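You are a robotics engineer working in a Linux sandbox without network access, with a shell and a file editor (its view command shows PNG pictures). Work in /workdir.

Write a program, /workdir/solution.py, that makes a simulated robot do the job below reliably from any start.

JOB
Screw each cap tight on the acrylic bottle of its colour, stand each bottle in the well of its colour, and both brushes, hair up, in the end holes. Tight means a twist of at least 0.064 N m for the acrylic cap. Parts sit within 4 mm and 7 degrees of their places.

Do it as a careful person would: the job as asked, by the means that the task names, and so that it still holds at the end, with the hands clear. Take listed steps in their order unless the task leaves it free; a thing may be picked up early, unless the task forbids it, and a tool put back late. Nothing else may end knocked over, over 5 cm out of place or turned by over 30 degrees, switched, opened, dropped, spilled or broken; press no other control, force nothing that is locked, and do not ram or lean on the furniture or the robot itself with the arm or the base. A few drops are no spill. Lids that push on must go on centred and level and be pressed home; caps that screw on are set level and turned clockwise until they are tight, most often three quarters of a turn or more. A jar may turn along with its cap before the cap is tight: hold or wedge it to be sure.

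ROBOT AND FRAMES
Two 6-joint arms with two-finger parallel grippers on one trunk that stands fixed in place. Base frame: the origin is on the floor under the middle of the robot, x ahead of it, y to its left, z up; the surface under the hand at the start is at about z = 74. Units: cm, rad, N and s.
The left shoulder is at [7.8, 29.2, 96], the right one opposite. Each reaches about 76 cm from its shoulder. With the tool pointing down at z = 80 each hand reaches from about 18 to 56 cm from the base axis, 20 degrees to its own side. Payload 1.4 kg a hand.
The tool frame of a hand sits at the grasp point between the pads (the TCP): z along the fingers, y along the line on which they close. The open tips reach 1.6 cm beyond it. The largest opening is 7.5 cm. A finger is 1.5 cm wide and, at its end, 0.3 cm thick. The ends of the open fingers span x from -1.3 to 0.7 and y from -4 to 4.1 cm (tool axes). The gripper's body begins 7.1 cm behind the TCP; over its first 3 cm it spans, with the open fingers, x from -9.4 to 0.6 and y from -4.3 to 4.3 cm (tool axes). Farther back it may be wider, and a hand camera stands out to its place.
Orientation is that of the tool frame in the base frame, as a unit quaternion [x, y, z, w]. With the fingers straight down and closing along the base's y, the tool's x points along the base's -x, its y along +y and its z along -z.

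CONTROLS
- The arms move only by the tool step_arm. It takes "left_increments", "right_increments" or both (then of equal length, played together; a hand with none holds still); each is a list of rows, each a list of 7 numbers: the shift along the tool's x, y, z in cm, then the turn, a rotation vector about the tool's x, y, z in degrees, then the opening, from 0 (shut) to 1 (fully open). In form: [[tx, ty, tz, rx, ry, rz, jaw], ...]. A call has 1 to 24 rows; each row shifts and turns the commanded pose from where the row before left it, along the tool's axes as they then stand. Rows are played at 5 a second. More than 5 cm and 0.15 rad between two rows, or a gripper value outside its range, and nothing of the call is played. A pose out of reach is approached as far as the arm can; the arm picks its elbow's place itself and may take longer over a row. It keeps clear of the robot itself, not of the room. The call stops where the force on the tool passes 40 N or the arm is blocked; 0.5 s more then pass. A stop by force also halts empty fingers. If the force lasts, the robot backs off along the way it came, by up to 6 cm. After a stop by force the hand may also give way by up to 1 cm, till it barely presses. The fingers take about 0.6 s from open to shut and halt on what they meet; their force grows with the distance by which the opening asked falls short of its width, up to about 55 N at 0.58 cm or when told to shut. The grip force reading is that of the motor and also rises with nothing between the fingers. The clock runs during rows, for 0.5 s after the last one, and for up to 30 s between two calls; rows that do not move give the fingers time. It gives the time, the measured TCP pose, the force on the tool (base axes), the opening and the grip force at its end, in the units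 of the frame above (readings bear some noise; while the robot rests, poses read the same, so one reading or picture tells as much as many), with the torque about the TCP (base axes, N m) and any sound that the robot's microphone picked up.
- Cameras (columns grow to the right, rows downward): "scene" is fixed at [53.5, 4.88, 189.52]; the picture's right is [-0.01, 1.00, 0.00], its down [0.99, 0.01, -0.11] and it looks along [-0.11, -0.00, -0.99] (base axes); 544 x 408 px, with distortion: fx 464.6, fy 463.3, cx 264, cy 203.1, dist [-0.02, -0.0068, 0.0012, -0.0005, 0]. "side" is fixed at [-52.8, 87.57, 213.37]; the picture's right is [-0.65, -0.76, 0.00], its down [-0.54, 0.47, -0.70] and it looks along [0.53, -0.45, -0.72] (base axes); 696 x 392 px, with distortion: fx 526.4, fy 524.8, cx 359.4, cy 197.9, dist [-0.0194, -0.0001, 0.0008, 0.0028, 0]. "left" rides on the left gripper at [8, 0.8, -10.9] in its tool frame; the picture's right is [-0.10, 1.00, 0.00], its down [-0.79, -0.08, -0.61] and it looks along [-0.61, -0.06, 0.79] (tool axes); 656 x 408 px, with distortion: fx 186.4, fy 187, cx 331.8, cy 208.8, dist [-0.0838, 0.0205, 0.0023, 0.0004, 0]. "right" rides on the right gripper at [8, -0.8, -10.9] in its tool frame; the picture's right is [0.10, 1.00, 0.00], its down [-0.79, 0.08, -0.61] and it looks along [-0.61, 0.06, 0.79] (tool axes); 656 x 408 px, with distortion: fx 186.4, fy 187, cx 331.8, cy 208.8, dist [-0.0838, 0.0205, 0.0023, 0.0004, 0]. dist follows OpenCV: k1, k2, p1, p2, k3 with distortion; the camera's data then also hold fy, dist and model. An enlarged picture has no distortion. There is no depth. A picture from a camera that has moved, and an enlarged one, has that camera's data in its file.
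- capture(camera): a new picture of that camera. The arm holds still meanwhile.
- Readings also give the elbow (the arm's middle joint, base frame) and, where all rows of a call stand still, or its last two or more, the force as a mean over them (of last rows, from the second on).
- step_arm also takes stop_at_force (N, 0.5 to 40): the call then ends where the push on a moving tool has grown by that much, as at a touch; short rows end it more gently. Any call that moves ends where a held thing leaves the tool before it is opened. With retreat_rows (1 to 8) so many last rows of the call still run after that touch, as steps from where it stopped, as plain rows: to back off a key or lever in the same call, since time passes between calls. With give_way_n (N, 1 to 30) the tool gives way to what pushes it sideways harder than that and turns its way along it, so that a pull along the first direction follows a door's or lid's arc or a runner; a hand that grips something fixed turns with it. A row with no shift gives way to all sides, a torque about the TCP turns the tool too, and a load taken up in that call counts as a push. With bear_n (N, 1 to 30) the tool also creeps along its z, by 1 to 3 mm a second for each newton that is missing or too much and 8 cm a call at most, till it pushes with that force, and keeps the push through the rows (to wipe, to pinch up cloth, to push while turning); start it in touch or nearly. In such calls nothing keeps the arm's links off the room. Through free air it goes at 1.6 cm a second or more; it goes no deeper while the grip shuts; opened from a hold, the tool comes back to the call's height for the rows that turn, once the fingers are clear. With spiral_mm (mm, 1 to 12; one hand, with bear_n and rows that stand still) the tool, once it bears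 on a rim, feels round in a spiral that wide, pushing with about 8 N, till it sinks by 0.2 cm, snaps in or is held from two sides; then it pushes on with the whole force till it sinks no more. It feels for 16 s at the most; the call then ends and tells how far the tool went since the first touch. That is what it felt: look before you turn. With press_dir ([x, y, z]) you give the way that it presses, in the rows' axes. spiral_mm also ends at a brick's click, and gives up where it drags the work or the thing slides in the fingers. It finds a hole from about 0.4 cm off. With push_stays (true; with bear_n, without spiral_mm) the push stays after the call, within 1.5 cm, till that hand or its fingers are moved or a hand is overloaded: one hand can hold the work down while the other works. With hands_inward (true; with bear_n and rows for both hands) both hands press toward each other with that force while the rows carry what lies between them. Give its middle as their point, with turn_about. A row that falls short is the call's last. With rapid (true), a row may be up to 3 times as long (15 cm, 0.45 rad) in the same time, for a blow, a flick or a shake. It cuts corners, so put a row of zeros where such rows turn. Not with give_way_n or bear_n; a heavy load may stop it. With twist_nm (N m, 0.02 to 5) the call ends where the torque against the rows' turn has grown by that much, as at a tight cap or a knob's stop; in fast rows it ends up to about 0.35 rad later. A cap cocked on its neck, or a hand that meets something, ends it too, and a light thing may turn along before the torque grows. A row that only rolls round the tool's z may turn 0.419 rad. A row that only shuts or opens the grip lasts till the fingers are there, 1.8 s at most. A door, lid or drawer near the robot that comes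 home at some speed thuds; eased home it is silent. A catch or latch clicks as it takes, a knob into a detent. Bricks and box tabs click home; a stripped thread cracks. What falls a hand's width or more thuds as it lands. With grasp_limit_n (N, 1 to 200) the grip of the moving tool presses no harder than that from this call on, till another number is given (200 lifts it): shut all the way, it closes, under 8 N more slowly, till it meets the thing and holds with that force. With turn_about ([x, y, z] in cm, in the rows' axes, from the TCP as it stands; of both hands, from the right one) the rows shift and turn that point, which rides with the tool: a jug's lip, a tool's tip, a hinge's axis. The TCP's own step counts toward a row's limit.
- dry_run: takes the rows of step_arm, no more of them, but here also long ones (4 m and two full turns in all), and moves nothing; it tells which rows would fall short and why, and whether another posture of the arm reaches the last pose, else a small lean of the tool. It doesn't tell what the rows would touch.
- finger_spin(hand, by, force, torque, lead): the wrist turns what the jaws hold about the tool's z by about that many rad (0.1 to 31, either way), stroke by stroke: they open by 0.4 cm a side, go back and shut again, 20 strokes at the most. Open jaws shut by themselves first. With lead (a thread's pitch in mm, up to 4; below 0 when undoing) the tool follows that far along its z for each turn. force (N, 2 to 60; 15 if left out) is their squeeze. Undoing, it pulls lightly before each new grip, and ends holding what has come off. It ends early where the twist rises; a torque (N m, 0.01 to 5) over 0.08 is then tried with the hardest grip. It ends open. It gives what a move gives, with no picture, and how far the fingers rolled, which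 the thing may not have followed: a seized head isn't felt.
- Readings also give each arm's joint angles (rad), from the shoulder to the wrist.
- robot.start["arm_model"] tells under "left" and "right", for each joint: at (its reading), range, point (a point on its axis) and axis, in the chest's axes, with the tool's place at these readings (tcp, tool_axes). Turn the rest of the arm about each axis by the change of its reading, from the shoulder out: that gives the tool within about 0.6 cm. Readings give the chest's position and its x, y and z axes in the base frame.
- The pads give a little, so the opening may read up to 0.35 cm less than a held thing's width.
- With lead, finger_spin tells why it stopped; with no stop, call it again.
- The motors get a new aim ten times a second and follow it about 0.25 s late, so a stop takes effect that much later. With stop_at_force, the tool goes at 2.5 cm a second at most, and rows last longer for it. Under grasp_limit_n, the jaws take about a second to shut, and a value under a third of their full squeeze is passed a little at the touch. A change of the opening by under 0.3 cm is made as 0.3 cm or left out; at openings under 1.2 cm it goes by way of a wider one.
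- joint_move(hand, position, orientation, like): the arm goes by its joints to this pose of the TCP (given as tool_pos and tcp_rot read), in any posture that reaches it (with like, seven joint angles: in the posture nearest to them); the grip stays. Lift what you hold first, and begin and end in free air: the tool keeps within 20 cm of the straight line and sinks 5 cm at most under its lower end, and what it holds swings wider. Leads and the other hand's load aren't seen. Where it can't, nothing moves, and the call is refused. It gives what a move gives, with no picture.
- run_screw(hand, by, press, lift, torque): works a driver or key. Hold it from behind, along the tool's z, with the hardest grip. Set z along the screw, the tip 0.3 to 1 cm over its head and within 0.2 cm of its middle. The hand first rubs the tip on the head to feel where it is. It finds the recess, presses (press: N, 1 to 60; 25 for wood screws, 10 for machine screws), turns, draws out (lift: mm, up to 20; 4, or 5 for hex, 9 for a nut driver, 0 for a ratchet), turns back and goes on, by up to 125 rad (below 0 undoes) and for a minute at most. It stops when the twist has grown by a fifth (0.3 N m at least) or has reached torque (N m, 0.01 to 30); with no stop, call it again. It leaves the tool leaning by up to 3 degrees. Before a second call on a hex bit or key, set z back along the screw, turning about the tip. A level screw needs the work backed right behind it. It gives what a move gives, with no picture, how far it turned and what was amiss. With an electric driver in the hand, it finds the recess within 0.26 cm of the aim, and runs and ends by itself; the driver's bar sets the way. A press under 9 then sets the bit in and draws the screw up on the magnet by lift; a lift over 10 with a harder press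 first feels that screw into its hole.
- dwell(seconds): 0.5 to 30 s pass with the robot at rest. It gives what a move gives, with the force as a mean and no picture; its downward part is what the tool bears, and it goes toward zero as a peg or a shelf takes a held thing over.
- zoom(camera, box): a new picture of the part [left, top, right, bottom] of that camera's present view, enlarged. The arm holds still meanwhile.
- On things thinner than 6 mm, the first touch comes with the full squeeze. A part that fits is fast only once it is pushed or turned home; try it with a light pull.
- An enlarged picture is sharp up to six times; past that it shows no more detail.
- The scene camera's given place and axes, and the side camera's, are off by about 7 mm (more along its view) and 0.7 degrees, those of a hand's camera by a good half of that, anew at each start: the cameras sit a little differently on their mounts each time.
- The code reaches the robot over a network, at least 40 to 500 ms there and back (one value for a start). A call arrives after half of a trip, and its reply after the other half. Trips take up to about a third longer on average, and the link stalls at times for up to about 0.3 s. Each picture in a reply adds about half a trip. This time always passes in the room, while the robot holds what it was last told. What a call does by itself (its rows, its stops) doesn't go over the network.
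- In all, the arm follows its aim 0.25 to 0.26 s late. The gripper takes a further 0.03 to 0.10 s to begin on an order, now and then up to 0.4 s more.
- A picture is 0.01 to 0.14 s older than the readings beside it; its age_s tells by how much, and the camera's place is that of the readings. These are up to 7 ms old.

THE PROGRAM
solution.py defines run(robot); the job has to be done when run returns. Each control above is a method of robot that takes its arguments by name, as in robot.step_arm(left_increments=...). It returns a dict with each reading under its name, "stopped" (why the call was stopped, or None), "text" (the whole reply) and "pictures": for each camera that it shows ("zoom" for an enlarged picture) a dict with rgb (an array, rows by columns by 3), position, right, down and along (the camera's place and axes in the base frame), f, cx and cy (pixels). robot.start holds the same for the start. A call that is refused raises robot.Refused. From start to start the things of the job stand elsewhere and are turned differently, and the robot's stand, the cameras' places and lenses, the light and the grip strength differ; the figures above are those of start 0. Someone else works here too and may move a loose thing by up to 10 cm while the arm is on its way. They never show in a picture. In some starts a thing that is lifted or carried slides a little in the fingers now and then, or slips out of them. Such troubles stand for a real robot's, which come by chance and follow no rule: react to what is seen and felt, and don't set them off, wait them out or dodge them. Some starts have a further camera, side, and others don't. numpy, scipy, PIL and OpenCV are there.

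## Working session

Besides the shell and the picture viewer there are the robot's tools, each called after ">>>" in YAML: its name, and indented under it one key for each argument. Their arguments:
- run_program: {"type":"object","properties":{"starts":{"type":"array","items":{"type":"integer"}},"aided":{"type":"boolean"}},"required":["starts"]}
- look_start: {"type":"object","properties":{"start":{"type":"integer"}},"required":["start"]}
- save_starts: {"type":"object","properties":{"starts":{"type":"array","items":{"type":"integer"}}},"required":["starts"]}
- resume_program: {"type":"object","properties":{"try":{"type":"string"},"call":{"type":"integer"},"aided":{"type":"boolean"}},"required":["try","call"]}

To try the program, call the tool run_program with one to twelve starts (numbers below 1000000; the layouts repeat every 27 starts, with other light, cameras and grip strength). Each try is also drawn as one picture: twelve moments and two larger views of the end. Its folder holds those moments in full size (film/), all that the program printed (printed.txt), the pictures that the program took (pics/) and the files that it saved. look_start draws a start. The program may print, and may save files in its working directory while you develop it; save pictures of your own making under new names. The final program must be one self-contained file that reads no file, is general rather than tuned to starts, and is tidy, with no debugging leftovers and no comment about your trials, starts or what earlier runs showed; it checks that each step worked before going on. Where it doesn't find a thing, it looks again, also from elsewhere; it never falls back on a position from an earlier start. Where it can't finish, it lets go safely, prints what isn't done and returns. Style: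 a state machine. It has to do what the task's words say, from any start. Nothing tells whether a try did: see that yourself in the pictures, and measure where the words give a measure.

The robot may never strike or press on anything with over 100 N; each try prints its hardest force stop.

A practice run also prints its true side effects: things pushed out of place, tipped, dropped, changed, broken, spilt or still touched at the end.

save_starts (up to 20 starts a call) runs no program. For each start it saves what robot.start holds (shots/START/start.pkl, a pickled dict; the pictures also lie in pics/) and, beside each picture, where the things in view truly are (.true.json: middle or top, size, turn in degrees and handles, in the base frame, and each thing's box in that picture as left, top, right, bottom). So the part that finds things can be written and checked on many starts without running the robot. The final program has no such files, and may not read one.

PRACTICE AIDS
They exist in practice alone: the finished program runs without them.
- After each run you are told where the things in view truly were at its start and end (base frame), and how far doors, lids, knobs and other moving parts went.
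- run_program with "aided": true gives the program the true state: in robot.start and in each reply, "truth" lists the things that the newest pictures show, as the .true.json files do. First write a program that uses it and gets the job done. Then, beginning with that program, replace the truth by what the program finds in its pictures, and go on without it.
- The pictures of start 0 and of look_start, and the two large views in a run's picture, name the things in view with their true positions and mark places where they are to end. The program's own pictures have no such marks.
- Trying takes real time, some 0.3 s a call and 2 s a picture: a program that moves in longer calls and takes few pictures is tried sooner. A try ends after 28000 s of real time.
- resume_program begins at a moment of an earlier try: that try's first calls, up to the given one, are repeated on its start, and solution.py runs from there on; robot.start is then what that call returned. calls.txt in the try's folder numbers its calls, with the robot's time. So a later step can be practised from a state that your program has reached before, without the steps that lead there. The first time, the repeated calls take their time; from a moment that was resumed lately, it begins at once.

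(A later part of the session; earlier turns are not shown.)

```bash
cd /workdir && cat parts/50_things* parts/60_scene*
```

```text
# ------------------------------------------------------------------ things


class Shape:
    """A solid of revolution. Places on it are given as (height above its foot, radius)."""

    def __init__(self, name, profile, lines, bodies, painted, grips, rim=None):
        self.name, self.profile, self.bodies, self.painted = name, np.array(profile), bodies, np.array(painted)
        self.rim = rim                          # the height of the cap's rim, if it is a bottle with its cap on
        self.length, self.radius = self.profile.max(0)
        self.grips = np.array(grips)            # height on the shape, depth along the tool's z, width, cost
        steps = np.diff(self.profile, axis=0)
        normals = unit(np.stack([-steps[:, 1], steps[:, 0]], 1))
        sides = [(*(corner + part * step), step[1] / step[0], way)
                 for corner, step in zip(self.profile, steps) if step[0] > 0.25 and corner[1] + step[1] > 0
                 for count in [int(step[0] / (0.2 + 0.04 * self.length)) + 1]
                 for part in (np.arange(count) + 0.5) / count for way in (-1, 1)]
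        rims = [(*corner, *before, *after, corner[0] in lines, angle)
                for corner, before, after in zip(self.profile[1:], normals, normals[1:])
                if corner[0] in lines or dot(before, after) < 0.97
                for angle in np.linspace(0, 2 * np.pi, int(8 + 9 * corner[1]), endpoint=False)]
        self.sides, self.rims = np.array(sides).T, np.array(rims).T

    def outline(self, middle, axis, eye):
        """Points on the silhouette and on lines of the surface, their tangents, and which ones face the eye."""
        middle, axis = middle[..., None, :], axis[..., None, :]
        foot = middle - axis * self.length / 2
        above = dot(eye - foot, axis)
        aside = eye - foot - above[..., None] * axis
        height, radius, slope, way = self.sides
        cosine = (radius + slope * (above - height)) / np.maximum(norm(aside), 1e-3)
        sine = way * np.sqrt(np.maximum(1 - cosine ** 2, 0))
        out = cosine.clip(-1, 1)[..., None] * unit(aside) + sine[..., None] * np.cross(axis, unit(aside))
        sides = foot + height[:, None] * axis + radius[:, None] * out, axis + slope[:, None] * out, np.abs(cosine) < 0.9

        height, radius, up_1, out_1, up_2, out_2, line, angle = self.rims
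        first, second = across(axis)
        cosine, sine = np.cos(angle)[:, None], np.sin(angle)[:, None]
        out = cosine * first + sine * second
        up, outward = above - height, dot(aside, out) - radius
        faces_1, faces_2 = up_1 * up + out_1 * outward, up_2 * up + out_2 * outward
        seen = (faces_1 * faces_2 < 0) | ((line > 0) & (np.minimum(faces_1, faces_2) > 0.25 * np.hypot(up, outward)))
        rims = foot + height[:, None] * axis + radius[:, None] * out, cosine * second - sine * first, seen
        return tuple(np.concatenate(pair, -1 if pair[0].dtype == bool else -2) for pair in zip(sides, rims))

    def paint_points(self, middle, axis, eye):
        """Points on the coloured parts, and which of them face the eye."""
        middle, axis = middle[..., None, :], axis[..., None, :]
        height, radius, angle = (a[:, None] for a in (*np.repeat(self.painted, 3, 0).T,
                                                      np.tile([-1.0, 0, 1], len(self.painted))))
        toward = unit(eye - middle - dot(eye - middle, axis)[..., None] * axis)
        out = np.cos(angle) * toward + np.sin(angle) * np.cross(axis, toward)
        return (middle + (height - self.length / 2) * axis + radius * out,
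                (height[:, 0] < self.length - 0.05) | (dot(unit(eye - middle), axis) > 0.15))


BODY_PROFILE = [(0, 0), (0, 1.5), (0.3, 1.75), (6.4, 1.75), (6.9, 1.62), (7.35, 1.3), (7.65, 0.97)]
CAP_PROFILE = [(0, 0), (0, 1.41), (1.4, 1.41), (1.95, 1.35), (2.1, 1.22), (2.11, 1.17), (2.12, 0)]
CAP_SET, CAP_TIGHT = 8.33, 7.73      # height of a cap's rim on its bottle, at both ends of the thread
CAP_GRIP, BODY_GRIP = (1.35, 0.9, 2.8, 0), (5.6, 0.7, 3.5, 0)


def bottle_with_cap(rim):
    return Shape("bottle", BODY_PROFILE + [(rim - 0.02, 0.97)] + [(rim + s, r) for s, r in CAP_PROFILE[1:]],
                 lines=[rim + 2.11], bodies=[(0, 7.4, 1.75), (7.4, rim + 2.15, 1.41)],
                 painted=[(6.7, 1.67), (7.1, 1.48), (rim + 2.12, 0.6)], grips=[(rim + 1.2, 0.9, 2.8, 0), BODY_GRIP],
                 rim=rim)


CAP = Shape("cap", CAP_PROFILE, lines=[2.11], bodies=[(0, 2.12, 1.41)], painted=[(2.12, 0.6), (2.12, -0.6)],
            grips=[CAP_GRIP, (1.5, 1.1, 2.8, 0.4)])
BOTTLE = Shape("bottle", BODY_PROFILE + [(8.8, 0.95), (8.81, 0.8), (8.82, 0)], lines=[8.81],
               bodies=[(0, 7.4, 1.75), (7.4, 8.8, 1.0)], painted=[(6.7, 1.67), (7.1, 1.48)],
               grips=[BODY_GRIP, (4.2, 0.7, 3.5, 0)])
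SCREWING = [bottle_with_cap(rim) for rim in np.linspace(CAP_SET, CAP_TIGHT, 4)]
LOOSE, CAPPED = SCREWING[0], SCREWING[-1]
BRUSH = Shape("brush", [(0, 0), (0.03, 0.15), (0.2, 0.3), (2.5, 0.4), (5, 0.47), (11, 0.53), (13.48, 0.47),
                        (13.5, 0.46), (15, 0.42), (19.5, 0)], lines=[13.48],
              bodies=[(0, 15.5, 0.5), (15.5, 19.5, 0.85)],
              painted=[(height, 0.15) for height in (0.6, 2, 3.5, 5, 8, 10.5, 12, 13)],
              grips=[(10.0, 0.8, 1.05, 0), (11.0, 0.8, 1.05, 0.1), (8.0, 0.8, 1.05, 0.1), (10.0, 1.3, 1.05, 0.5)])


@dataclass(eq=False)
class Thing:
    """A cap, bottle or brush. Its axis points from its foot to its top; `middle` is None while it is not found."""
    shape: Shape
    paint: int = None                   # the well that its colour belongs to
    middle: np.ndarray = None
    axis: np.ndarray = None
    capping: bool = False               # a bottle's cap has been set on it, but is not yet known to be tight
    failures: int = 0

    def __str__(self):
        return "a brush" if self.shape is BRUSH else f"the {self.shape.name} of well {self.paint + 1}"

    def update(self, seen):
        self.shape, self.middle, self.axis = seen.shape, seen.middle, seen.axis

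    def looks(self):
        """The shapes that it may have by now."""
        return [BOTTLE] + SCREWING if self.capping else [self.shape]

    def shaped(self, shape):
        return replace(self, shape=shape).put(self.at(0), self.axis)

    def at(self, height):
        return self.middle + (np.asarray(height, float)[..., None] - self.shape.length / 2) * self.axis

    def put(self, foot, axis=UP):
        """The thing as it would be with its foot at a place."""
        return replace(self, middle=foot + axis * self.shape.length / 2, axis=axis)

    def carried(self, tcp, axes):
        """A thing given in tool axes, in the base frame."""
        return replace(self, middle=tcp + axes @ self.middle, axis=axes @ self.axis)

    def seen_from(self, tcp, axes):
        return replace(self, middle=(self.middle - tcp) @ axes, axis=self.axis @ axes)

    def tilt(self):
        return angle_between(self.axis, UP)

    def is_askew(self):
        """Whether it is a cap that leans on an edge, and would drop onto its rim on a level place."""
        return self.shape is CAP and 0.1 < self.tilt() < 0.6

    def is_overturned(self):
        return self.shape is CAP and self.tilt() > 1.2

    def as_gripped(self):
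        return replace(self, axis=UP) if self.is_askew() else self

    def distance(self, points):
        """Negative for points well inside the thing itself."""
        height = (points - self.at(0)) @ self.axis
        return norm(points - self.at(height)) - np.interp(height, *self.shape.profile.T, left=0, right=0) + 0.03

    def solids(self):
        axes = np.column_stack([*across(self.axis), self.axis])
        return [Solid(self.at((low + high) / 2), axes, np.array([radius, radius, (high - low) / 2]), True)
                for low, high, radius in self.shape.bodies]

    def balls(self):
        radius = max(self.shape.radius, 0.8)
        heights = np.linspace(0.5 * radius, self.shape.length - 0.5 * radius, int(self.shape.length / radius) + 1)
        return self.at(heights), np.full(len(heights), 1.1 * radius)

    def corners(self, margin):
        reach = self.shape.radius + margin
        return np.vstack([cube(end, reach) for end in self.at([self.shape.radius, min(self.shape.length - 1, 14)])])
# ------------------------------------------------------------------- scene

BOARD_HALF, BOARD_OFFSET = np.array([16.5, 40.0, 0.3]), -4.6
REST_HEIGHT, REST_BARS = 1.17, [4.1, 12.9]     # the rest on which the brushes lie, and where its bars cross them
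CEILING = 86.0                          # above all that stands on the board, except for the brushes
EVERYWHERE = np.array([300.0, 300.0, 50.0])


class Scene:
    """What is known of the workplace."""

    def __init__(self, arms):
        self.arms, self.stand, self.board, self.hues, self.rests = arms, None, None, None, []
        self.caps = [Thing(CAP, paint) for paint in range(5)]
        self.bottles = [Thing(BOTTLE, paint) for paint in range(5)]
        self.brushes = [Thing(BRUSH), Thing(BRUSH)]

    def things(self):
        """A cap that is on its bottle counts as part of it."""
        loose = [cap for cap, bottle in zip(self.caps, self.bottles) if bottle.shape is BOTTLE]
        return self.bottles + self.brushes + loose

    def missing(self):
        return [thing for thing in self.things() if thing.middle is None]

    def homes(self, thing):
        """Where the foot of a thing may be at the end."""
        return {CAPPED: self.stand.wells()[thing.paint or 0][None], BRUSH: self.stand.holes()}.get(thing.shape, [])

    def is_home(self, thing):
        return thing.middle is not None and thing.tilt() < 0.12 and any(
            norm(thing.at(0) - foot) < 0.9 for foot in self.homes(thing))

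    def lay_rests(self):
        """Put in the bars of the rest under the brushes that lie on it."""
        for brush in self.brushes:
            if brush.middle is not None and brush.tilt() > 1.4 and brush.middle[2] > BOARD_Z + REST_HEIGHT \
                    and all(rest.distance(brush.at(REST_BARS)).min() > 1.0 for rest in self.rests):
                axes = about(2, np.arctan2(brush.axis[1], brush.axis[0]))
                self.rests += [Solid(bar * [1, 1, 0] + BOARD_Z * UP, axes, np.array([0.55, 2.4, 1.65]))
                               for bar in brush.at(REST_BARS)]

    def lay_board(self):
        self.board = Solid(self.stand.at([BOARD_OFFSET, 0, -BOARD_HALF[2]]), self.stand.axes, BOARD_HALF)

    def on_board(self, x, y, z):
        return self.board.centre * [1, 1, 0] + np.stack(grid(x, y, z), 1) @ self.board.axes.T

    def inside_board(self, points):
        """How far points lie inside the board's rim."""
        return (BOARD_HALF - np.abs((points - self.board.centre) @ self.board.axes))[..., :2].min(-1)

    def support(self, points):
        return np.where(self.inside_board(points) > 0, BOARD_Z, TABLE_Z)

    def settled(self, thing):
        """A thing that stands about upright on the board or the table, set exactly so."""
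        foot = thing.at(0) * [1, 1, 0] + self.support(thing.at(0)) * UP
        return thing.put(foot) if thing.tilt() < 0.1 and norm(foot - thing.at(0)) < 0.35 else thing

    def solids(self, without=()):
        """All that stands on the table."""
        found = [Solid(np.array([0, 0, TABLE_Z - EVERYWHERE[2]]), np.eye(3), EVERYWHERE)] + self.rests
        if self.stand is not None:
            found += [self.board] + self.stand.solids()
        return found + self.clutter(without)

    def clutter(self, without=()):
        return [solid for thing in self.things() if thing.middle is not None and thing not in without
                for solid in thing.solids()]

    def room_at(self, point):
        """How far a point is from anything known but the brushes' rest."""
        return min(solid.distance(point) for solid in self.solids() if solid not in self.rests)

    def depth_of(self, goal):
        """How far the foot of a thing at a goal lies below the rim of a well, a hole or a neck."""
        return next(rise for rise in np.arange(0, 20, 0.05) if self.room_at(goal.at(0) + (rise + 0.02) * UP) > 0)

    def landmarks(self, eye):
        """Points on the edges of the stand and the board that an eye can see, and their tangents."""
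        corners = self.on_board(*np.outer(BOARD_HALF[:2], [-1, 1]), BOARD_Z)[[0, 1, 3, 2, 0]]
        edges = [self.stand.edges(eye)]
        for start, end in zip(corners, corners[1:]):
            drop = (BOARD_Z - TABLE_Z) * UP * (np.cross(end - start, eye - start)[2] > 0)
            edges.append(straight_edge(start - drop, end - drop, int(norm(end - start))))
        points, tangents = (np.vstack(part) for part in zip(*edges))
        seen = in_sight(points, eye, self.solids())
        return points[seen], tangents[seen]

    def backdrop(self):
        """The space behind the board, where a leaflet or anything else may stand."""
        if self.board is None:
            return Solid(np.array([100.0, 0, 75]), np.eye(3), np.array([50.0, 150, 30]))
        axes = self.board.axes @ about(1, 0.35)
        foot = self.on_board(BOARD_HALF[0] + 1.8, 0, TABLE_Z)[0]
        return Solid(foot + axes @ [40, 0, 14], axes, np.array([40.0, 150, 15]))

    def obstacles(self, arm, without=()):
        """All that an arm has to keep clear of while the other one is parked."""
        q = backward(arm.side, np.array([25.0, 15 * arm.side, 80]), TOOL_DOWN)
        shift = arm.pose(q)[0] - forward(arm.side, q)[0]
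        robot = [Solid(np.array([3.5, 0, 81]) + shift, np.eye(3), np.array([11.9, 44, 3.4]))]
        robot += [Solid(arm_root(side) + shift, np.eye(3), np.array([5.5, 5.5, 16]), True) for side in (-1, 1)]
        return self.solids(without) + robot + [self.backdrop()]

    def other_arms(self, arm):
        return [Solid(centre, np.eye(3), np.full(3, radius), True)
                for other in self.arms if other is not arm and not other.parked
                for centre, radius in zip(*other.balls(other.q, other.gap)) if radius > 0.4]


def ceiling(height):
    return Solid(np.array([0, 0, height - EVERYWHERE[2]]), np.eye(3), EVERYWHERE)


def clearance(arm, q, gap, solids, load=None):
    """For each set of joint angles, how near the arm comes to the solids; 2 stands for anything more."""
    centres, radii = arm.balls(q, gap, load)
    centres = np.ascontiguousarray(np.moveaxis(centres, -2, 0)).reshape(len(radii), -1, 3)
    gaps = np.full(centres.shape[1], 2.0)
    if len(gaps):
        low, high = centres.min(1) - radii[:, None] - 2, centres.max(1) + radii[:, None] + 2
        for solid in solids:
            reach = np.abs(solid.axes) @ solid.half
            near = np.all((low < solid.centre + reach) & (high > solid.centre - reach), -1)
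            if near.any():
                gaps = np.minimum(gaps, (solid.distance(centres[near]) - radii[near, None]).min(0))
    return gaps.reshape(np.shape(q)[:-1])


def in_sight(points, eye, solids):
    steps = np.minimum(0.3 * 1.3 ** np.arange(20), 0.9 * norm(eye - points)[..., None])
    rays = points[..., None, :] + steps[..., None] * unit(eye - points)[..., None, :]
    clear = np.ones(points.shape[:-1], bool)
    for solid in solids:
        clear &= solid.distance(rays).min(-1) > -0.03
    return clear
```

```bash
cd /workdir && cat parts/70_planning*
```

```text
# ---------------------------------------------------------------- planning

BACK_OFF, HOVER = 3.2, 1.6              # cm before a grasp, and above a place
JAW_ROOM, RELEASE_ROOM = 1.6, 0.9       # cm by which the jaws are wider than a thing, before and after holding it
LEAST_ROOM, LEAST_CLEARANCE = 0.06, 0.15
AZIMUTHS = degrees(0, 345, 15)
TURNING_STEP = np.radians(10)
TUCKED = backward(1, arm_root(1) + [25, 0, 4], TOOL_DOWN)[1:]


@dataclass
class Transfer:
    """One way to take a thing to a goal."""
    arm: Arm
    thing: Thing
    goal: Thing
    held: Thing                         # the thing in tool axes
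    width: float
    pick: np.ndarray                    # joint angles at the grasp
    cost: float
    onto: Thing = None                  # the bottle, if the goal is on its neck


def frame_of(axis):
    return np.stack([*across(axis), axis], -1)


def holds_of(thing):
    """Ways in which a thing can lie between the jaws: (the thing in tool axes, its width there, a cost)."""
    return [(replace(thing, middle=[0, 0, depth] + (thing.shape.length / 2 - height) * axis, axis=axis), width, fee)
            for height, depth, width, fee in thing.shape.grips
            for axis in about(1, degrees(-175, 180, 5)) @ -UP]


def pose_to_hold(thing, held, axes):
    """The tool pose nearest to the given axes at which what is held coincides with a thing."""
    axes = turn_onto(axes @ held.axis, thing.axis) @ axes
    return thing.middle - axes @ held.middle, axes


def best_poses(arm, thing, holds, spare, solids, strictness=1.0):
    """For each hold, the cost and the joint angles of the best way to have the hand on a thing."""
    helds, widths, fees = (np.array(part)[:, None] for part in zip(*holds))
    frames = frame_of(np.array([held.axis for held in helds[:, 0]]))
    axes = frame_of(thing.axis) @ about(2, AZIMUTHS) @ inverse(frames)[:, None]
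    tcp = thing.middle - apply(axes, np.array([held.middle for held in helds[:, 0]])[:, None])
    q = arm.joints(np.stack([tcp, tcp - BACK_OFF * axes[..., 2], tcp + 4.5 * UP, tcp + 8 * UP]), axes)
    if thing.shape is not BRUSH or thing.tilt() > 0.5:
        q[3] = np.where(joint_room(q[3])[..., None] > joint_room(q[2])[..., None].clip(0, 0.3), q[3], q[2])
    room, lean = joint_room(q).min(0), np.arccos(np.clip(-axes[..., 2, 2], -1, 1))
    clear = np.zeros(room.shape)
    for width in np.unique(widths):
        trial = (room > strictness * LEAST_ROOM) & (lean < 1.6) & (widths == width)
        clear[trial] = clearance(arm, q[:, trial], width + spare, solids + thing.solids()).min(0)
    cost = (3 * np.maximum(0.3 - room, 0) + 0.7 * np.maximum(1.0 - clear, 0) + 0.25 * lean + 0.3 * lean ** 2
            + 0.06 * np.abs(q[0, ..., 5]) + 0.1 * np.abs(q[0, ..., 4] - np.pi / 2) + fees)
    cost = np.where(clear > strictness * LEAST_CLEARANCE, cost, np.inf)
    best = np.arange(len(holds)), cost.argmin(1)
    return cost[best], q[0][best]


def turning_arc(scene, arm, bottle, without):
    """Tool axes along a clockwise stroke round the cap of a bottle; None if there is little room for one."""
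    outward = np.arctan2(*(bottle.middle - arm_root(arm.side))[1::-1])
    height, depth, width, _ = CAP_GRIP
    axes = tool_axes(outward - TURNING_STEP * np.arange(-12, 13), 0.0)
    q = arm.joints(bottle.at(CAP_TIGHT + height + depth + np.array([[0], [BACK_OFF]])), axes)
    free = joint_room(q).min(0) > 0.1
    free[free] = clearance(arm, q[0, free], width + JAW_ROOM, scene.obstacles(arm, without)) > 0.4
    runs = np.split(np.arange(len(free)), np.flatnonzero(np.diff(free)) + 1)
    longest = max(runs, key=lambda run: free[run].sum())
    return axes[longest[max(len(longest) // 2 - 8, 0):][:16]] if free[longest].sum() >= 13 else None


def turners(scene, bottle, without):
    """The arms that can turn the cap of a bottle where it stands, each with its stroke, the best first."""
    if bottle.tilt() > 0.1 or scene.inside_board(bottle.middle) < 2.2:
        return []
    arcs = [(arm, turning_arc(scene, arm, bottle, without)) for arm in scene.arms]
    return sorted([(arm, arc) for arm, arc in arcs if arc is not None],
                  key=lambda option: 0.1 * abs(norm(bottle.middle - arm_root(option[0].side)) - 36) - len(option[1]))


def free_places(scene, thing, toward, count):
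    """Free places on the board with their costs, the handiest for a thing on its way toward a point first."""
    feet = scene.on_board(np.arange(-13, 14, 2.0), np.arange(-36, 37, 2.0), BOARD_Z)
    solids = [solid for solid in scene.solids([thing]) if solid.half.max() < 30]
    room = np.min([solid.distance(feet + height * UP) for solid in solids for height in (0.5, 1.6)], axis=0)
    reach = [norm((feet - arm_root(side))[:, :2]) for side in (np.sign(thing.middle[1]), np.sign(toward[1]))]
    cost = (0.25 * np.maximum(7 - room, 0) + 0.15 * np.maximum(7 - scene.inside_board(feet), 0)
            + 0.1 * np.maximum(27 - feet[:, 0], 0) + 0.005 * (norm(feet - toward) + norm(feet - thing.middle)))
    order = np.argsort(cost + sum(0.05 * np.maximum(np.abs(r - 35) - 8, 0) for r in reach))
    chosen = []
    for i in order[room[order] > 3.4]:
        if len(chosen) < count and all(norm(feet[i] - other) > 5 for other, _ in chosen):
            chosen.append((feet[i], cost[i]))
    return chosen


def stopovers(scene, thing, toward):
    """Poses in which a thing can be set down, with their costs: first none, then standing ones, then lying ones."""
    yield []
    if thing.shape is not BRUSH:
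        yield [(thing.put(foot), cost) for foot, cost in free_places(scene, thing, toward, 22)]
    solids = [solid for solid in scene.solids([thing]) if solid.half.max() < 30]
    lying = [(replace(thing, middle=foot + thing.shape.radius * UP, axis=axis), cost + 1)
             for foot, cost in free_places(scene, thing, toward, 7) for axis in about(2, AZIMUTHS[::3]) @ [1.0, 0, 0]]
    yield [(pose, cost) for pose, cost in lying if min(s.distance(pose.balls()[0]).min() for s in solids) > 2.5]


def next_transfer(scene, thing, toward, goal=None, suits=None):
    """The first step of the cheapest way to take a thing to a goal, or else to any free place that suits."""
    holds = holds_of(thing)
    obstacles = [scene.obstacles(arm, [thing]) for arm in scene.arms]

    def ways(pose, spare):
        options = [best_poses(arm, pose, holds, spare, solids) for arm, solids in zip(scene.arms, obstacles)]
        return [np.concatenate(part) for part in zip(*options)]

    first, picks = ways(thing.as_gripped(), JAW_ROOM)
    first = first + np.random.default_rng(thing.failures).uniform(0, 0.4 * thing.failures, len(first))
    poses, costs, fees, ends, best = [], [], [], [], None
    if goal is not None:
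        poses, costs, fees, ends = [goal], [1.3 * ways(goal, RELEASE_ROOM)[0]], [0.0], [0.0]
    for more in stopovers(scene, thing, toward) if np.isfinite(first).any() else []:
        for pose, fee in more:
            poses, costs, fees = poses + [pose], costs + [ways(pose, JAW_ROOM)[0]], fees + [fee]
            ends.append(0.0 if goal is None and pose.tilt() < 0.1 and suits(pose) else np.inf)
        if not poses:
            continue
        table, left = np.array(costs), np.array(ends)
        for _ in range(2):
            left = np.minimum(left, (1 + (table[:, None] + table).min(2) ** 2 + fees + left).min(1))
        total = 1 + (first + table) ** 2 + (fees + left)[:, None]
        place, way = np.unravel_index(total.argmin(), total.shape)
        if np.isfinite(total[place, way]):
            arm, hold = divmod(way, len(holds))
            best = Transfer(scene.arms[arm], thing, poses[place], *holds[hold][:2], picks[way], total[place, way])
            if best.cost < (12 if more or thing.shape is BRUSH else 2.8):
                break
    return best


def toward_capping(scene, bottle, cap):
    """The next transfer on the way to having a cap on its bottle, at a place where it can be turned."""
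    def turnable(pose):
        return bool(turners(scene, pose, [bottle, cap]))

    if not turnable(bottle):
        return next_transfer(scene, bottle, bottle.middle if cap.middle is None else cap.middle, suits=turnable)
    if cap.is_askew():
        return next_transfer(scene, cap, bottle.middle, suits=lambda pose: True)
    goal = cap.put(bottle.at(CAP_SET))
    transfer = next_transfer(scene, cap, bottle.middle, goal)
    return transfer and replace(transfer, onto=bottle if transfer.goal is goal else None)


def toward_home(scene, thing):
    """The next transfer on the way to a bottle's well, or to the handier of the free holes."""
    free = [foot for foot in scene.homes(thing)
            if all(solid.distance(foot + 7.5 * UP) > 0 for solid in scene.clutter([thing]))]
    transfers = [next_transfer(scene, thing, foot, thing.put(foot)) for foot in free]
    return min(filter(None, transfers), key=lambda transfer: transfer.cost, default=None)


def handiest(scene, arm, goals):
    """Of some goals with their costs, the best for what a hand holds, and the joint angles there."""
    solids, hold = scene.obstacles(arm), [(arm.load, arm.gap, 0.0)]
    options = [(*best_poses(arm, goal, hold, RELEASE_ROOM, solids, 0.3), goal, fee) for goal, fee in goals]
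    cost, q, goal, _ = min(options, key=lambda option: option[0][0] + option[3])
    if np.isinf(cost[0]):
        raise Trouble(f"the {arm.name} hand can't set down the {goal.shape.name} as it holds it")
    return goal, q[0]


def make_room(scene, blocked):
    """A transfer that takes away a neighbour of a thing that no hand can get at."""
    def reachable(without):
        return any(np.isfinite(best_poses(arm, blocked.as_gripped(), holds_of(blocked), JAW_ROOM,
                                          scene.obstacles(arm, [blocked] + without))[0]).any() for arm in scene.arms)

    near = [thing for thing in scene.things() if thing is not blocked and thing.middle is not None
            and norm(thing.middle - blocked.middle) < 22 and not scene.is_home(thing)]
    near.sort(key=lambda thing: (not reachable([thing]), norm(thing.middle - blocked.middle)))
    for thing in near:
        transfer = next_transfer(scene, thing, thing.middle, suits=lambda pose: norm(pose.middle - blocked.middle) > 22)
        if transfer:
            return transfer
    return None


def rise(arm, q, height):
    """Joint angles up from q until hand and load are above a height, giving way where the reach ends."""
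    tcp, axes = arm.pose(q)
    centres, radii = arm.balls(q, arm.opening, arm.load)
    lift = max(height - (centres[:, 2] - radii).min(), 0)
    shifts = np.array(sorted(np.arange(-10, 16, 0.5), key=abs))[:, None] * unit((arm_root(arm.side) - tcp) * [1, 1, 0])
    options = arm.joints(tcp + np.linspace(0, lift, int(lift) + 2)[:, None, None] * UP + shifts, axes)
    fits = joint_room(options) > min(LEAST_ROOM, joint_room(q) - 0.005)
    return options[np.arange(len(options)), fits.argmax(1)] if fits.any(1).all() else None


def route(scene, arm, goal):
    """A path of joint angles to a goal: up, over everything, and down."""
    solids = scene.obstacles(arm) + scene.other_arms(arm)
    allowed = min(clearance(arm, np.array([arm.q, goal]), arm.opening, solids, arm.load).min() - 0.1, 0.2)
    for extra in (0, 2, 5, 9, 13):
        up, down = rise(arm, arm.q, CEILING + extra), rise(arm, goal, CEILING + extra)
        if up is None or down is None or \
                clearance(arm, np.vstack([up, down]), arm.opening, solids, arm.load).min() < allowed:
            continue
        tucked = [np.append(q[0], TUCKED + [-0.02 * extra, 0, 0, 0, 0]) for q in (up[-1], down[-1])]
        for stations in ([up[-1], down[-1]], [up[-1], (tucked[0] + tucked[1]) / 2, down[-1]],
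                         [up[-1], *tucked, down[-1]]):
            over = np.vstack([np.linspace(a, b, 30) for a, b in zip(stations, stations[1:])])
            clear = clearance(arm, over, arm.opening, solids + [ceiling(CEILING - 1.5)], arm.load)
            if clear.min() > min(1.0, clear[0] - 0.05, clear[-1] - 0.05):
                return np.vstack([up, over, down[::-1]])
    raise Trouble(f"no free way for the {arm.name} arm")


def parking(arm):
    return np.append(-np.pi / 2, TUCKED)


def viewpoints(scene, arm, target, distances, steepness, rng):
    """Joint angles, and the camera's places, at which a hand camera has a target in the clear part of its view."""
    count = 4000
    axes = tool_axes(rng.uniform(-2.2, 2.2, count), rng.uniform(-0.35, 1.2, count))
    axes = axes @ about(0, rng.uniform(-0.45, 0.45, count))
    eyes = target - axes @ unit([-0.2, 0, 1]) * rng.uniform(*distances, (count, 1))
    q = arm.joints(eyes - axes @ arm.camera.mount_place, axes)
    usable = np.flatnonzero((joint_room(q) > 0.15) & (unit(eyes - target)[:, 2] > steepness))[:500]
    usable = usable[clearance(arm, q[usable], FULL_GAP, scene.obstacles(arm) + [ceiling(CEILING + 1)]) > 1.9]
    return q[usable], eyes[usable]
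```

```bash
cd /workdir && cat parts/80_finding* parts/85_eyes*
```

```text
# ----------------------------------------------------------------- finding


def locate_camera(scene, view, spread, rng):
    """Correct a view's camera pose by the stand and the board; gives the number of edge points that agree."""
    points, tangents = scene.landmarks(view.place)
    near = ((points - view.place) @ view.axes[:, 2] > 3) & np.all(np.abs(view.project(points) / view.size - 0.5) < 0.7, 1)
    points, tangents, spread = points[near], tangents[near], np.repeat(spread, 3)

    def outline(correction, view):
        turn = from_vector(correction[..., :3])
        return (points - view.place - correction[..., None, 3:]) @ turn + view.place, tangents @ turn, near[near]

    if len(points) < 20:
        return 0
    guess = search_outline([view], outline, np.zeros(6), spread, rng, 1500)
    fit = max((fit_outline([view], outline, guess + np.append(np.zeros(3), slip), 1.5 * spread, prior=np.zeros(6))
               for slip in (scene.stand.slips() if spread[3] > 0.6 else np.zeros((1, 3)))), key=Fit.share)
    if fit.share() < 0.78 or fit.count() < 20:
        return 0
    view.axes, view.place = from_vector(fit.values[:3]) @ view.axes, view.place + fit.values[3:]
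    view.covariance = fit.covariance
    return fit.count()


def fit_stand(stand, view, solids, spread, rng):
    """The stand where a view with a known camera shows it, or None."""
    points, tangents = stand.edges(view.place)
    clear = in_sight(points, view.place, solids + stand.solids())

    def outline(pose, _):
        turn = inverse(about(2, pose[..., 3]))
        return (points - stand.origin) @ turn + stand.origin + pose[..., None, :3], tangents @ turn, clear

    spread = np.array([spread, spread, 0.1 if spread < 0.6 else 0.001, 0.05 * spread])
    guess = search_outline([view], outline, np.zeros(4), spread, rng, 1000)
    fit = max((fit_outline([view], outline, guess + np.append(slip, 0), spread)
               for slip in (stand.slips() if spread[0] > 0.6 else np.zeros((1, 3)))), key=Fit.share)
    x, y, z = stand.origin + fit.values[:3]
    return Stand(x, y, stand.yaw + fit.values[3], z) if fit.share() > 0.55 and fit.count() > 24 else None


@dataclass
class Sighting:
    """A thing fitted to pictures."""
    thing: Thing
    fit: Fit
    tint: np.ndarray                    # of its coloured parts
    painted: float                      # the share of these parts that has this tint
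    strain: float                       # how far it is from where it was expected, in squared spreads

    def fits(self):
        return self.fit.share() > 0.66 and self.fit.count() > 20

    def is_sure(self):
        """A cap that doesn't show its coloured top has to fit all the better."""
        return self.fits() and (self.fit.share() > 0.8 if self.thing.is_overturned() else self.painted > 0.7)

    def is_absent(self):
        return self.fit.shown.sum() > 24 and self.fit.share() < 0.5 and self.painted < 0.45

    def merit(self):
        return self.fit.share() + 0.4 * self.painted + 0.03 * np.log(self.fit.count() + 1) - 0.008 * min(self.strain, 20)


def likeness(tints, tint=None):
    """From 0 to 1, how plainly tints show a colour, or the colour of a given tint."""
    return np.clip((norm(tints) - 0.2) / 0.2, 0, 1) * (tint is None or unit(tints) @ unit(tint) > 0.9)


def fit_thing(thing, views, solids, spread, rng=None, side=None, slack=0.001):
    """Fit a thing to views. The spread is that of its shift to one side, to the other and along it, and of its tilts."""
    side = across(thing.axis)[0] if side is None else side
    frame, spread = np.array([side, np.cross(thing.axis, side), thing.axis]), np.array(spread)

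    def pose(values):
        return thing.middle + values[..., :3] @ frame, unit(thing.axis + values[..., 3:] @ frame[:2])

    def outline(values, view):
        points, tangents, usable = thing.shape.outline(*pose(values), view.place)
        return points, tangents, usable & clear[view]

    clear = {view: in_sight(thing.shape.outline(thing.middle, thing.axis, view.place)[0], view.place, solids + [thing])
             for view in views}
    guess = np.zeros(5) if rng is None else search_outline(views, outline, np.zeros(5), spread, rng, 750)
    fit = fit_outline(views, outline, guess, spread, (6, 4, 3, 2.5), np.zeros(5),
                      [slack * view.scale_at(thing.middle) for view in views])
    middle, axis = pose(fit.values)
    tints = [np.zeros((1, 2))]
    for view in views:
        points, facing = thing.shape.paint_points(middle, axis, view.place)
        pixels = view.project(points)
        tints.append(sample(view.tint, pixels)[facing & view.shows(pixels) & in_sight(points, view.place, solids)])
    tints = np.vstack(tints)
    tint = np.median(tints, axis=0)
    return Sighting(replace(thing, middle=middle, axis=axis), fit, tint, likeness(tints, tint).mean(),
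                    np.sum((fit.values / spread) ** 2))


def resting_spread(thing, shift):
    """The spread for fitting a thing that rests on something and may be off by about a shift."""
    if abs(thing.axis[2]) > 0.995:
        return shift, shift, 0.08, 0.015, 0.015
    if abs(thing.axis[2]) < 0.1:
        return shift, 0.15, shift, 0.03 + 1.5 * shift / thing.shape.length, 0.03
    return shift, shift, 0.25, 0.15, 0.15


def showing(views, point, most=7):
    """The views that show a point largest."""
    views = [view for view in views if view.shows(view.project(point), 6) and (point - view.place) @ view.axes[:, 2] > 3]
    views = sorted(views, key=lambda view: -view.scale_at(point))[:most]
    return [view for view in views if view.scale_at(point) > 0.45 * views[0].scale_at(point)]


def fit_resting(thing, views, solids, shift, rng):
    """Fit a thing that rests on something, leaving out the worst views where several others agree."""
    first = fit_thing(thing, views, solids, resting_spread(thing, shift), rng, slack=0.15)
    good = [view for view, shown, matched in zip(views, first.fit.shown, first.fit.matched) if matched > 0.6 * shown + 4]
    if max(2, 0.4 * len(views)) <= len(good) < len(views):
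        return fit_thing(first.thing, good, solids, resting_spread(thing, 0.2), slack=0.15)
    return first


def resting_poses(scene, shape, point, overturned):
    """Middles and axes of the ways in which a thing of that shape may rest with a part of it near a point."""
    def raised(spots, height):
        return spots * [1, 1, 0] + np.outer(scene.support(spots) + height, UP)

    around = np.arange(-3, 4) * (0.4 if shape is CAP else 0.25)
    upright = raised(point + np.stack(grid(around, around, 0), 1), shape.length / 2)
    poses = [(middle, UP) for middle in upright] if shape is CAP or point[2] > BOARD_Z + 4 else []
    if point[2] < BOARD_Z + 4 and (overturned or shape is not CAP):
        azimuths = about(2, degrees(0, 358, 2 if shape is BRUSH else 10))[..., 0]
        for height in {CAP: [0.5, 1.6], BRUSH: [1, 3, 5, 7, 9, 11, 13, 18.6]}.get(shape, [0.4, 1.0, 6.5, 7.2, 8.0]):
            for rest in (0, REST_HEIGHT) if shape is BRUSH else (0,):
                poses += zip(raised(point + (shape.length / 2 - height) * azimuths, shape.radius + rest), azimuths)
    if shape is CAP:
        outward = unit([-scene.inside_board(point + step) for step in np.eye(3)] + scene.inside_board(point))
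        poses += [(middle, -UP) for middle in upright if overturned]
        poses += [(middle * [1, 1, 0] + (BOARD_Z + 0.95) * UP, unit(UP + slope * outward))
                  for middle in upright[np.abs(scene.inside_board(upright)) < 1.6] for slope in (0.25, 0.45)]
    return np.array(poses)


def likeliest(shape, poses, views, tint):
    """The one of some poses that suits the edges and a tint in the views best: its merit, and the thing."""
    merits = outline_merit(views, lambda trials, view: shape.outline(trials[:, 0], trials[:, 1], view.place), poses)
    for view in views:
        points, facing = shape.paint_points(poses[:, 0], poses[:, 1], view.place)
        pixels = view.project(points)
        painted = np.where(facing & view.shows(pixels), likeness(sample(view.tint, pixels), tint), 0.4)
        merits += 0.4 / len(views) * painted.mean(1)
    return merits.max(), Thing(shape, None, *poses[merits.argmax()])


def best_sighting(scene, shapes, point, views, rng, overturned):
    """The thing that explains best what the views show at a point, or None."""
    views = showing(views, point)
    guesses = [likeliest(shape, poses, views, None) for shape in shapes if views
               for poses in np.array_split(resting_poses(scene, shape, point, overturned), 3)]
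    guesses.sort(key=lambda guess: -guess[0])
    sightings = [fit_resting(thing, views, scene.solids(), 0.35, rng)
                 for merit, thing in guesses[:4] if merit > max(0.28, guesses[0][0] - 0.12)]
    best = max(sightings, key=Sighting.merit, default=None)
    if best and best.thing.shape is not CAP and best.thing.tilt() > 1:
        line, reach = best.thing, best.thing.shape.length
        for way in (1, -1):
            poses = np.array([(middle, way * line.axis) for middle in line.at(np.arange(0, reach, 0.2))])
            slid = likeliest(line.shape, poses, views, best.tint)[1]
            sightings.append(fit_resting(slid, showing(views, slid.middle) or views, scene.solids(), 0.15, None))
    return max(filter(Sighting.is_sure, sightings), key=Sighting.merit, default=None)


def vivid_spots(scene, views, height):
    """Points at a height above the board where the views agree on a colour that nothing known explains."""
    xs, ys = np.arange(-22, 27.1, 0.3), np.arange(-58, 58.1, 0.3)
    points, votes, count = scene.on_board(xs, ys, BOARD_Z + height), 0, 0.6
    known = [solid.centre + cube(0, 1) * (solid.half + 0.2) @ solid.axes.T
             for solid in scene.solids() if solid.half.max() < 30 and solid not in scene.rests]
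    for view in views:
        mask = np.zeros(view.rgb.shape[:2], np.float32)
        for corners in known:
            if ((corners - view.place) @ view.axes[:, 2]).min() > 1:
                cv2.fillConvexPoly(mask, cv2.convexHull(view.project(corners).astype(np.int32)), 1)
        pixels = view.project(points)
        shown = view.shows(pixels) & (sample(mask, pixels) < 0.5)
        votes, count = votes + shown * likeness(sample(view.tint, pixels)), count + shown
    chart = cv2.GaussianBlur((votes / count).reshape(len(xs), len(ys)), (0, 0), 1.5 if height < 4 else 3.0)
    peaks = np.flatnonzero((chart == cv2.dilate(chart, np.ones((11, 11)))) & (chart > 0.36))
    spots, merits = points[peaks], chart.ravel()[peaks]
    return spots[np.argsort(-merits - (scene.inside_board(spots) > -2))][:40]


def paint_of(scene, tint):
    """The well whose mark has a tint, or None."""
    cosines = scene.hues @ unit(tint)
    return int(cosines.argmax()) if cosines.max() > 0.85 and norm(tint) > 0.25 else None


def identify(scene, sighting):
    """The missing thing that a sighting shows, or None."""
    seen, paint = sighting.thing, paint_of(scene, sighting.tint)
    kind = {BRUSH: scene.brushes, CAP: scene.caps}.get(seen.shape, scene.bottles)
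    missing = [thing for thing in scene.missing() if thing in kind]
    if seen.shape is BRUSH:
        return missing[0] if missing and norm(sighting.tint) > 0.3 else None
    if seen.is_overturned() and len(missing) == 1:
        return missing[0]
    return next((thing for thing in missing if thing.paint == paint), None)


def refit(scene, thing, views, rng=None, screens=()):
    """The best sighting of a known thing at its place, in any shape that it may have; None if no view shows it."""
    views = showing(views, thing.middle)
    return max((fit_resting(scene.settled(thing).shaped(shape), views, scene.solids([thing]) + list(screens), 0.25, rng)
                for shape in thing.looks() if views), key=Sighting.merit, default=None)


def review(scene, views, rng):
    """Check the known things against the views; those that are gone become missing."""
    for thing in scene.things():
        sighting = thing.middle is not None and refit(scene, thing, views, rng)
        if sighting and sighting.is_sure():
            thing.update(sighting.thing)
        elif sighting and sighting.is_absent():
            thing.middle = None


def search(scene, views, rng, overturned):
    """Look for the missing things in the views; gives the vivid spots that stay unexplained."""
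    for thing in scene.missing():
        for foot in scene.homes(thing):
            if scene.room_at(foot + 7.5 * UP) > 0:
                sighting = refit(scene, thing.put(foot), views, rng)
                if thing.middle is None and sighting and sighting.is_sure() and identify(scene, sighting) is thing:
                    thing.update(sighting.thing)
    spots = []
    for height in (7.2, 1.8):
        for point in vivid_spots(scene, views, height):
            shapes = [shape for shape in [BOTTLE] + SCREWING + ([CAP, BRUSH] if height < 4 else [])
                      if any(shape in thing.looks() for thing in scene.missing())]
            if scene.room_at(point) > 0.5:
                sighting = best_sighting(scene, shapes, point, views, rng, overturned)
                thing = sighting and scene.room_at(sighting.thing.middle) > 0.3 and identify(scene, sighting)
                if thing:
                    thing.update(sighting.thing)
                spots.append(point)
    return [point for point in spots if scene.room_at(point) > 1.5]
# ----------------------------------------------------------------- looking

STAND_COUNT = 130                       # edge points that make a view of the whole stand trustworthy


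class Surveyor:
    """Moves the hands through free air, and uses the cameras to keep the scene up to date."""

    def __init__(self, robot):
        self.arms = [Arm(robot, name) for name in ("left", "right")]
        self.scene, self.overhead = Scene(self.arms), Camera(robot, "scene")
        self.rng = np.random.default_rng(0)
        self.located = {arm: [] for arm in self.arms}       # views that each arm's errors are learnt from

    def park(self, arm):
        if not arm.parked:
            arm.follow(route(self.scene, arm, parking(arm)))
            arm.parked = True

    def park_both(self):
        for arm in sorted(self.arms, key=lambda arm: -arm.side * arm.pose()[0][1]):
            self.park(arm)

    def move(self, arm, q, stride=3.0):
        """Take a hand to joint angles, with the other hand out of the way."""
        self.park(next(other for other in self.arms if other is not arm))
        arm.follow(route(self.scene, arm, q), stride)

    def look_at(self, points, distances, earlier):
        """A picture of the points by the nearer hand, from another side than earlier ones; None if out of reach."""
        target = points.mean(0)
        arm = min(self.arms, key=lambda arm: norm(target - arm_root(arm.side)))
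        q, eyes = viewpoints(self.scene, arm, target, distances, 0.55, self.rng)
        if not len(q):
            return None
        rays = unit(eyes - target)
        others = [unit(view.place - target) for view in earlier if view.shows(view.project(target))]
        novelty = np.min([np.full(len(q), 0.7)] + [angle_between(rays, other) for other in others], axis=0)
        self.move(arm, q[np.argmax(0.6 * rays[:, 2] - 0.12 * norm(q - arm.q) + novelty)])
        view = arm.camera.look(points)
        if locate_camera(self.scene, view, (0.012, 0.35), self.rng):
            self.located[arm].append(view)
        return view

    def look_down(self, points):
        """A picture by the overhead camera, with the arms masked."""
        view = self.overhead.look(points)
        view.hidden = np.zeros(view.rgb.shape[:2], np.float32)
        for arm in self.arms:
            joints = np.vstack([*forward(arm.side, arm.q)[2], arm.camera.pose_at(arm.q)[0]])
            for centre in np.vstack([np.linspace(a, b, 9) for a, b in zip(joints, joints[1:])]):
                cv2.circle(view.hidden, view.project(centre).astype(int).tolist(), int(7 * view.scale_at(centre)), 1, -1)
        return view

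    def stands_in_view(self, look):
        """Poses at which pictures show the stand, each with its picture."""
        for candidate in stand_candidates(look(np.stack(grid([20, 70], [-45, 45], BOARD_Z), 1))):
            view = look(candidate.corners(3))
            stand = fit_stand(candidate, view, [], 0.8, self.rng)
            if stand:
                yield stand, view

    def find_stand(self):
        """Look for the stand on its board from above and, failing that, with each hand."""
        scene = self.scene
        for arm in [None] + self.arms:
            if arm:
                self.move(arm, backward(arm.side, np.array([30, 12 * arm.side, 112]), tool_axes(-0.3 * arm.side, 0.8)))
            for scene.stand, view in self.stands_in_view(arm.camera.look if arm else self.look_down):
                scene.lay_board()
                if locate_camera(scene, view, (0.012, 0.7), self.rng) > STAND_COUNT:
                    if not arm:
                        self.overhead.adopt(view)
                    return
            scene.stand = scene.board = None
        raise Trouble("the stand is not to be found")

    def follow_stand(self):
        """Find the stand anew if it has been moved on its board."""
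        view = self.look_down(self.scene.stand.corners(3))
        if not fit_stand(self.scene.stand, view, self.scene.clutter(), 0.3, self.rng):
            self.scene.stand = next(self.stands_in_view(self.look_down), [self.scene.stand])[0]

    def calibrate(self, arm):
        """Learn an arm's errors from pictures of the stand in many postures."""
        stand, postures = self.scene.stand, []
        views = self.located[arm] = []
        arm.errors = arm.USUAL_ERRORS
        for _ in range(16):
            target = stand.at([0, self.rng.uniform(-4, 4), DECK_HEIGHT])
            q, eyes = viewpoints(self.scene, arm, target, (21, 30), 0.6, self.rng)
            q = q[stand.local(eyes)[:, 0] < 4]
            if not len(q):
                continue
            apart = norm((q[:, None] - postures) * [2, 1, 1, 1, 1.5, 0.7]).min(1) if postures else -norm(q - q.mean(0))
            postures.append(q[apart.argmax()])
            self.move(arm, postures[-1])
            view = arm.camera.look(stand.corners(4 if len(views) < 2 else 2))
            if locate_camera(self.scene, view, (0.015, 0.4) if views else (0.05, 1.5), self.rng) > STAND_COUNT:
                views.append(view)
                if arm.calibrate(views) < 2.5 and len(views) >= 8:
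                    return
        raise Trouble(f"the {arm.name} hand's camera doesn't make out the stand")

    def sweep(self):
        """Pictures of the board and the table round it, from above and by both hands."""
        scene, views = self.scene, []
        self.park_both()
        self.follow_stand()
        tiles = [self.look_down(scene.on_board([x - 14, x + 14], [y - 16, y + 16], BOARD_Z))
                 for x, y in zip(*grid([-10, 10], [-42, -14, 14, 42]))]
        for view in tiles:
            locate_camera(scene, view, (0.002, 0.15), self.rng)
        for y, x in zip(*grid([-42, -21, 0, 21, 42], [-9, 9])):
            view = self.look_at(scene.on_board([x - 13, x + 13], [y - 13, y + 13], BOARD_Z + 2), (26, 33), views)
            views += [view] if view else []
        return tiles + views

    def survey(self, views=()):
        """Check all known things and look for the others; where a spot stays unclear, from nearer by."""
        scene, views = self.scene, list(views) + self.sweep()
        for arm in self.arms:
            self.located[arm] = self.located[arm][:8] + self.located[arm][8:][-16:]
            arm.calibrate(self.located[arm])
        review(scene, views, self.rng)
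        for spot in search(scene, views, self.rng, False)[:6]:
            if scene.missing() and scene.room_at(spot) > 1.5:
                near = []
                for _ in range(3):
                    near += filter(None, [self.look_at(cube(spot, 7), (20, 26), near)])
                search(scene, near, self.rng, True)
        if scene.missing():
            search(scene, views, self.rng, True)
```

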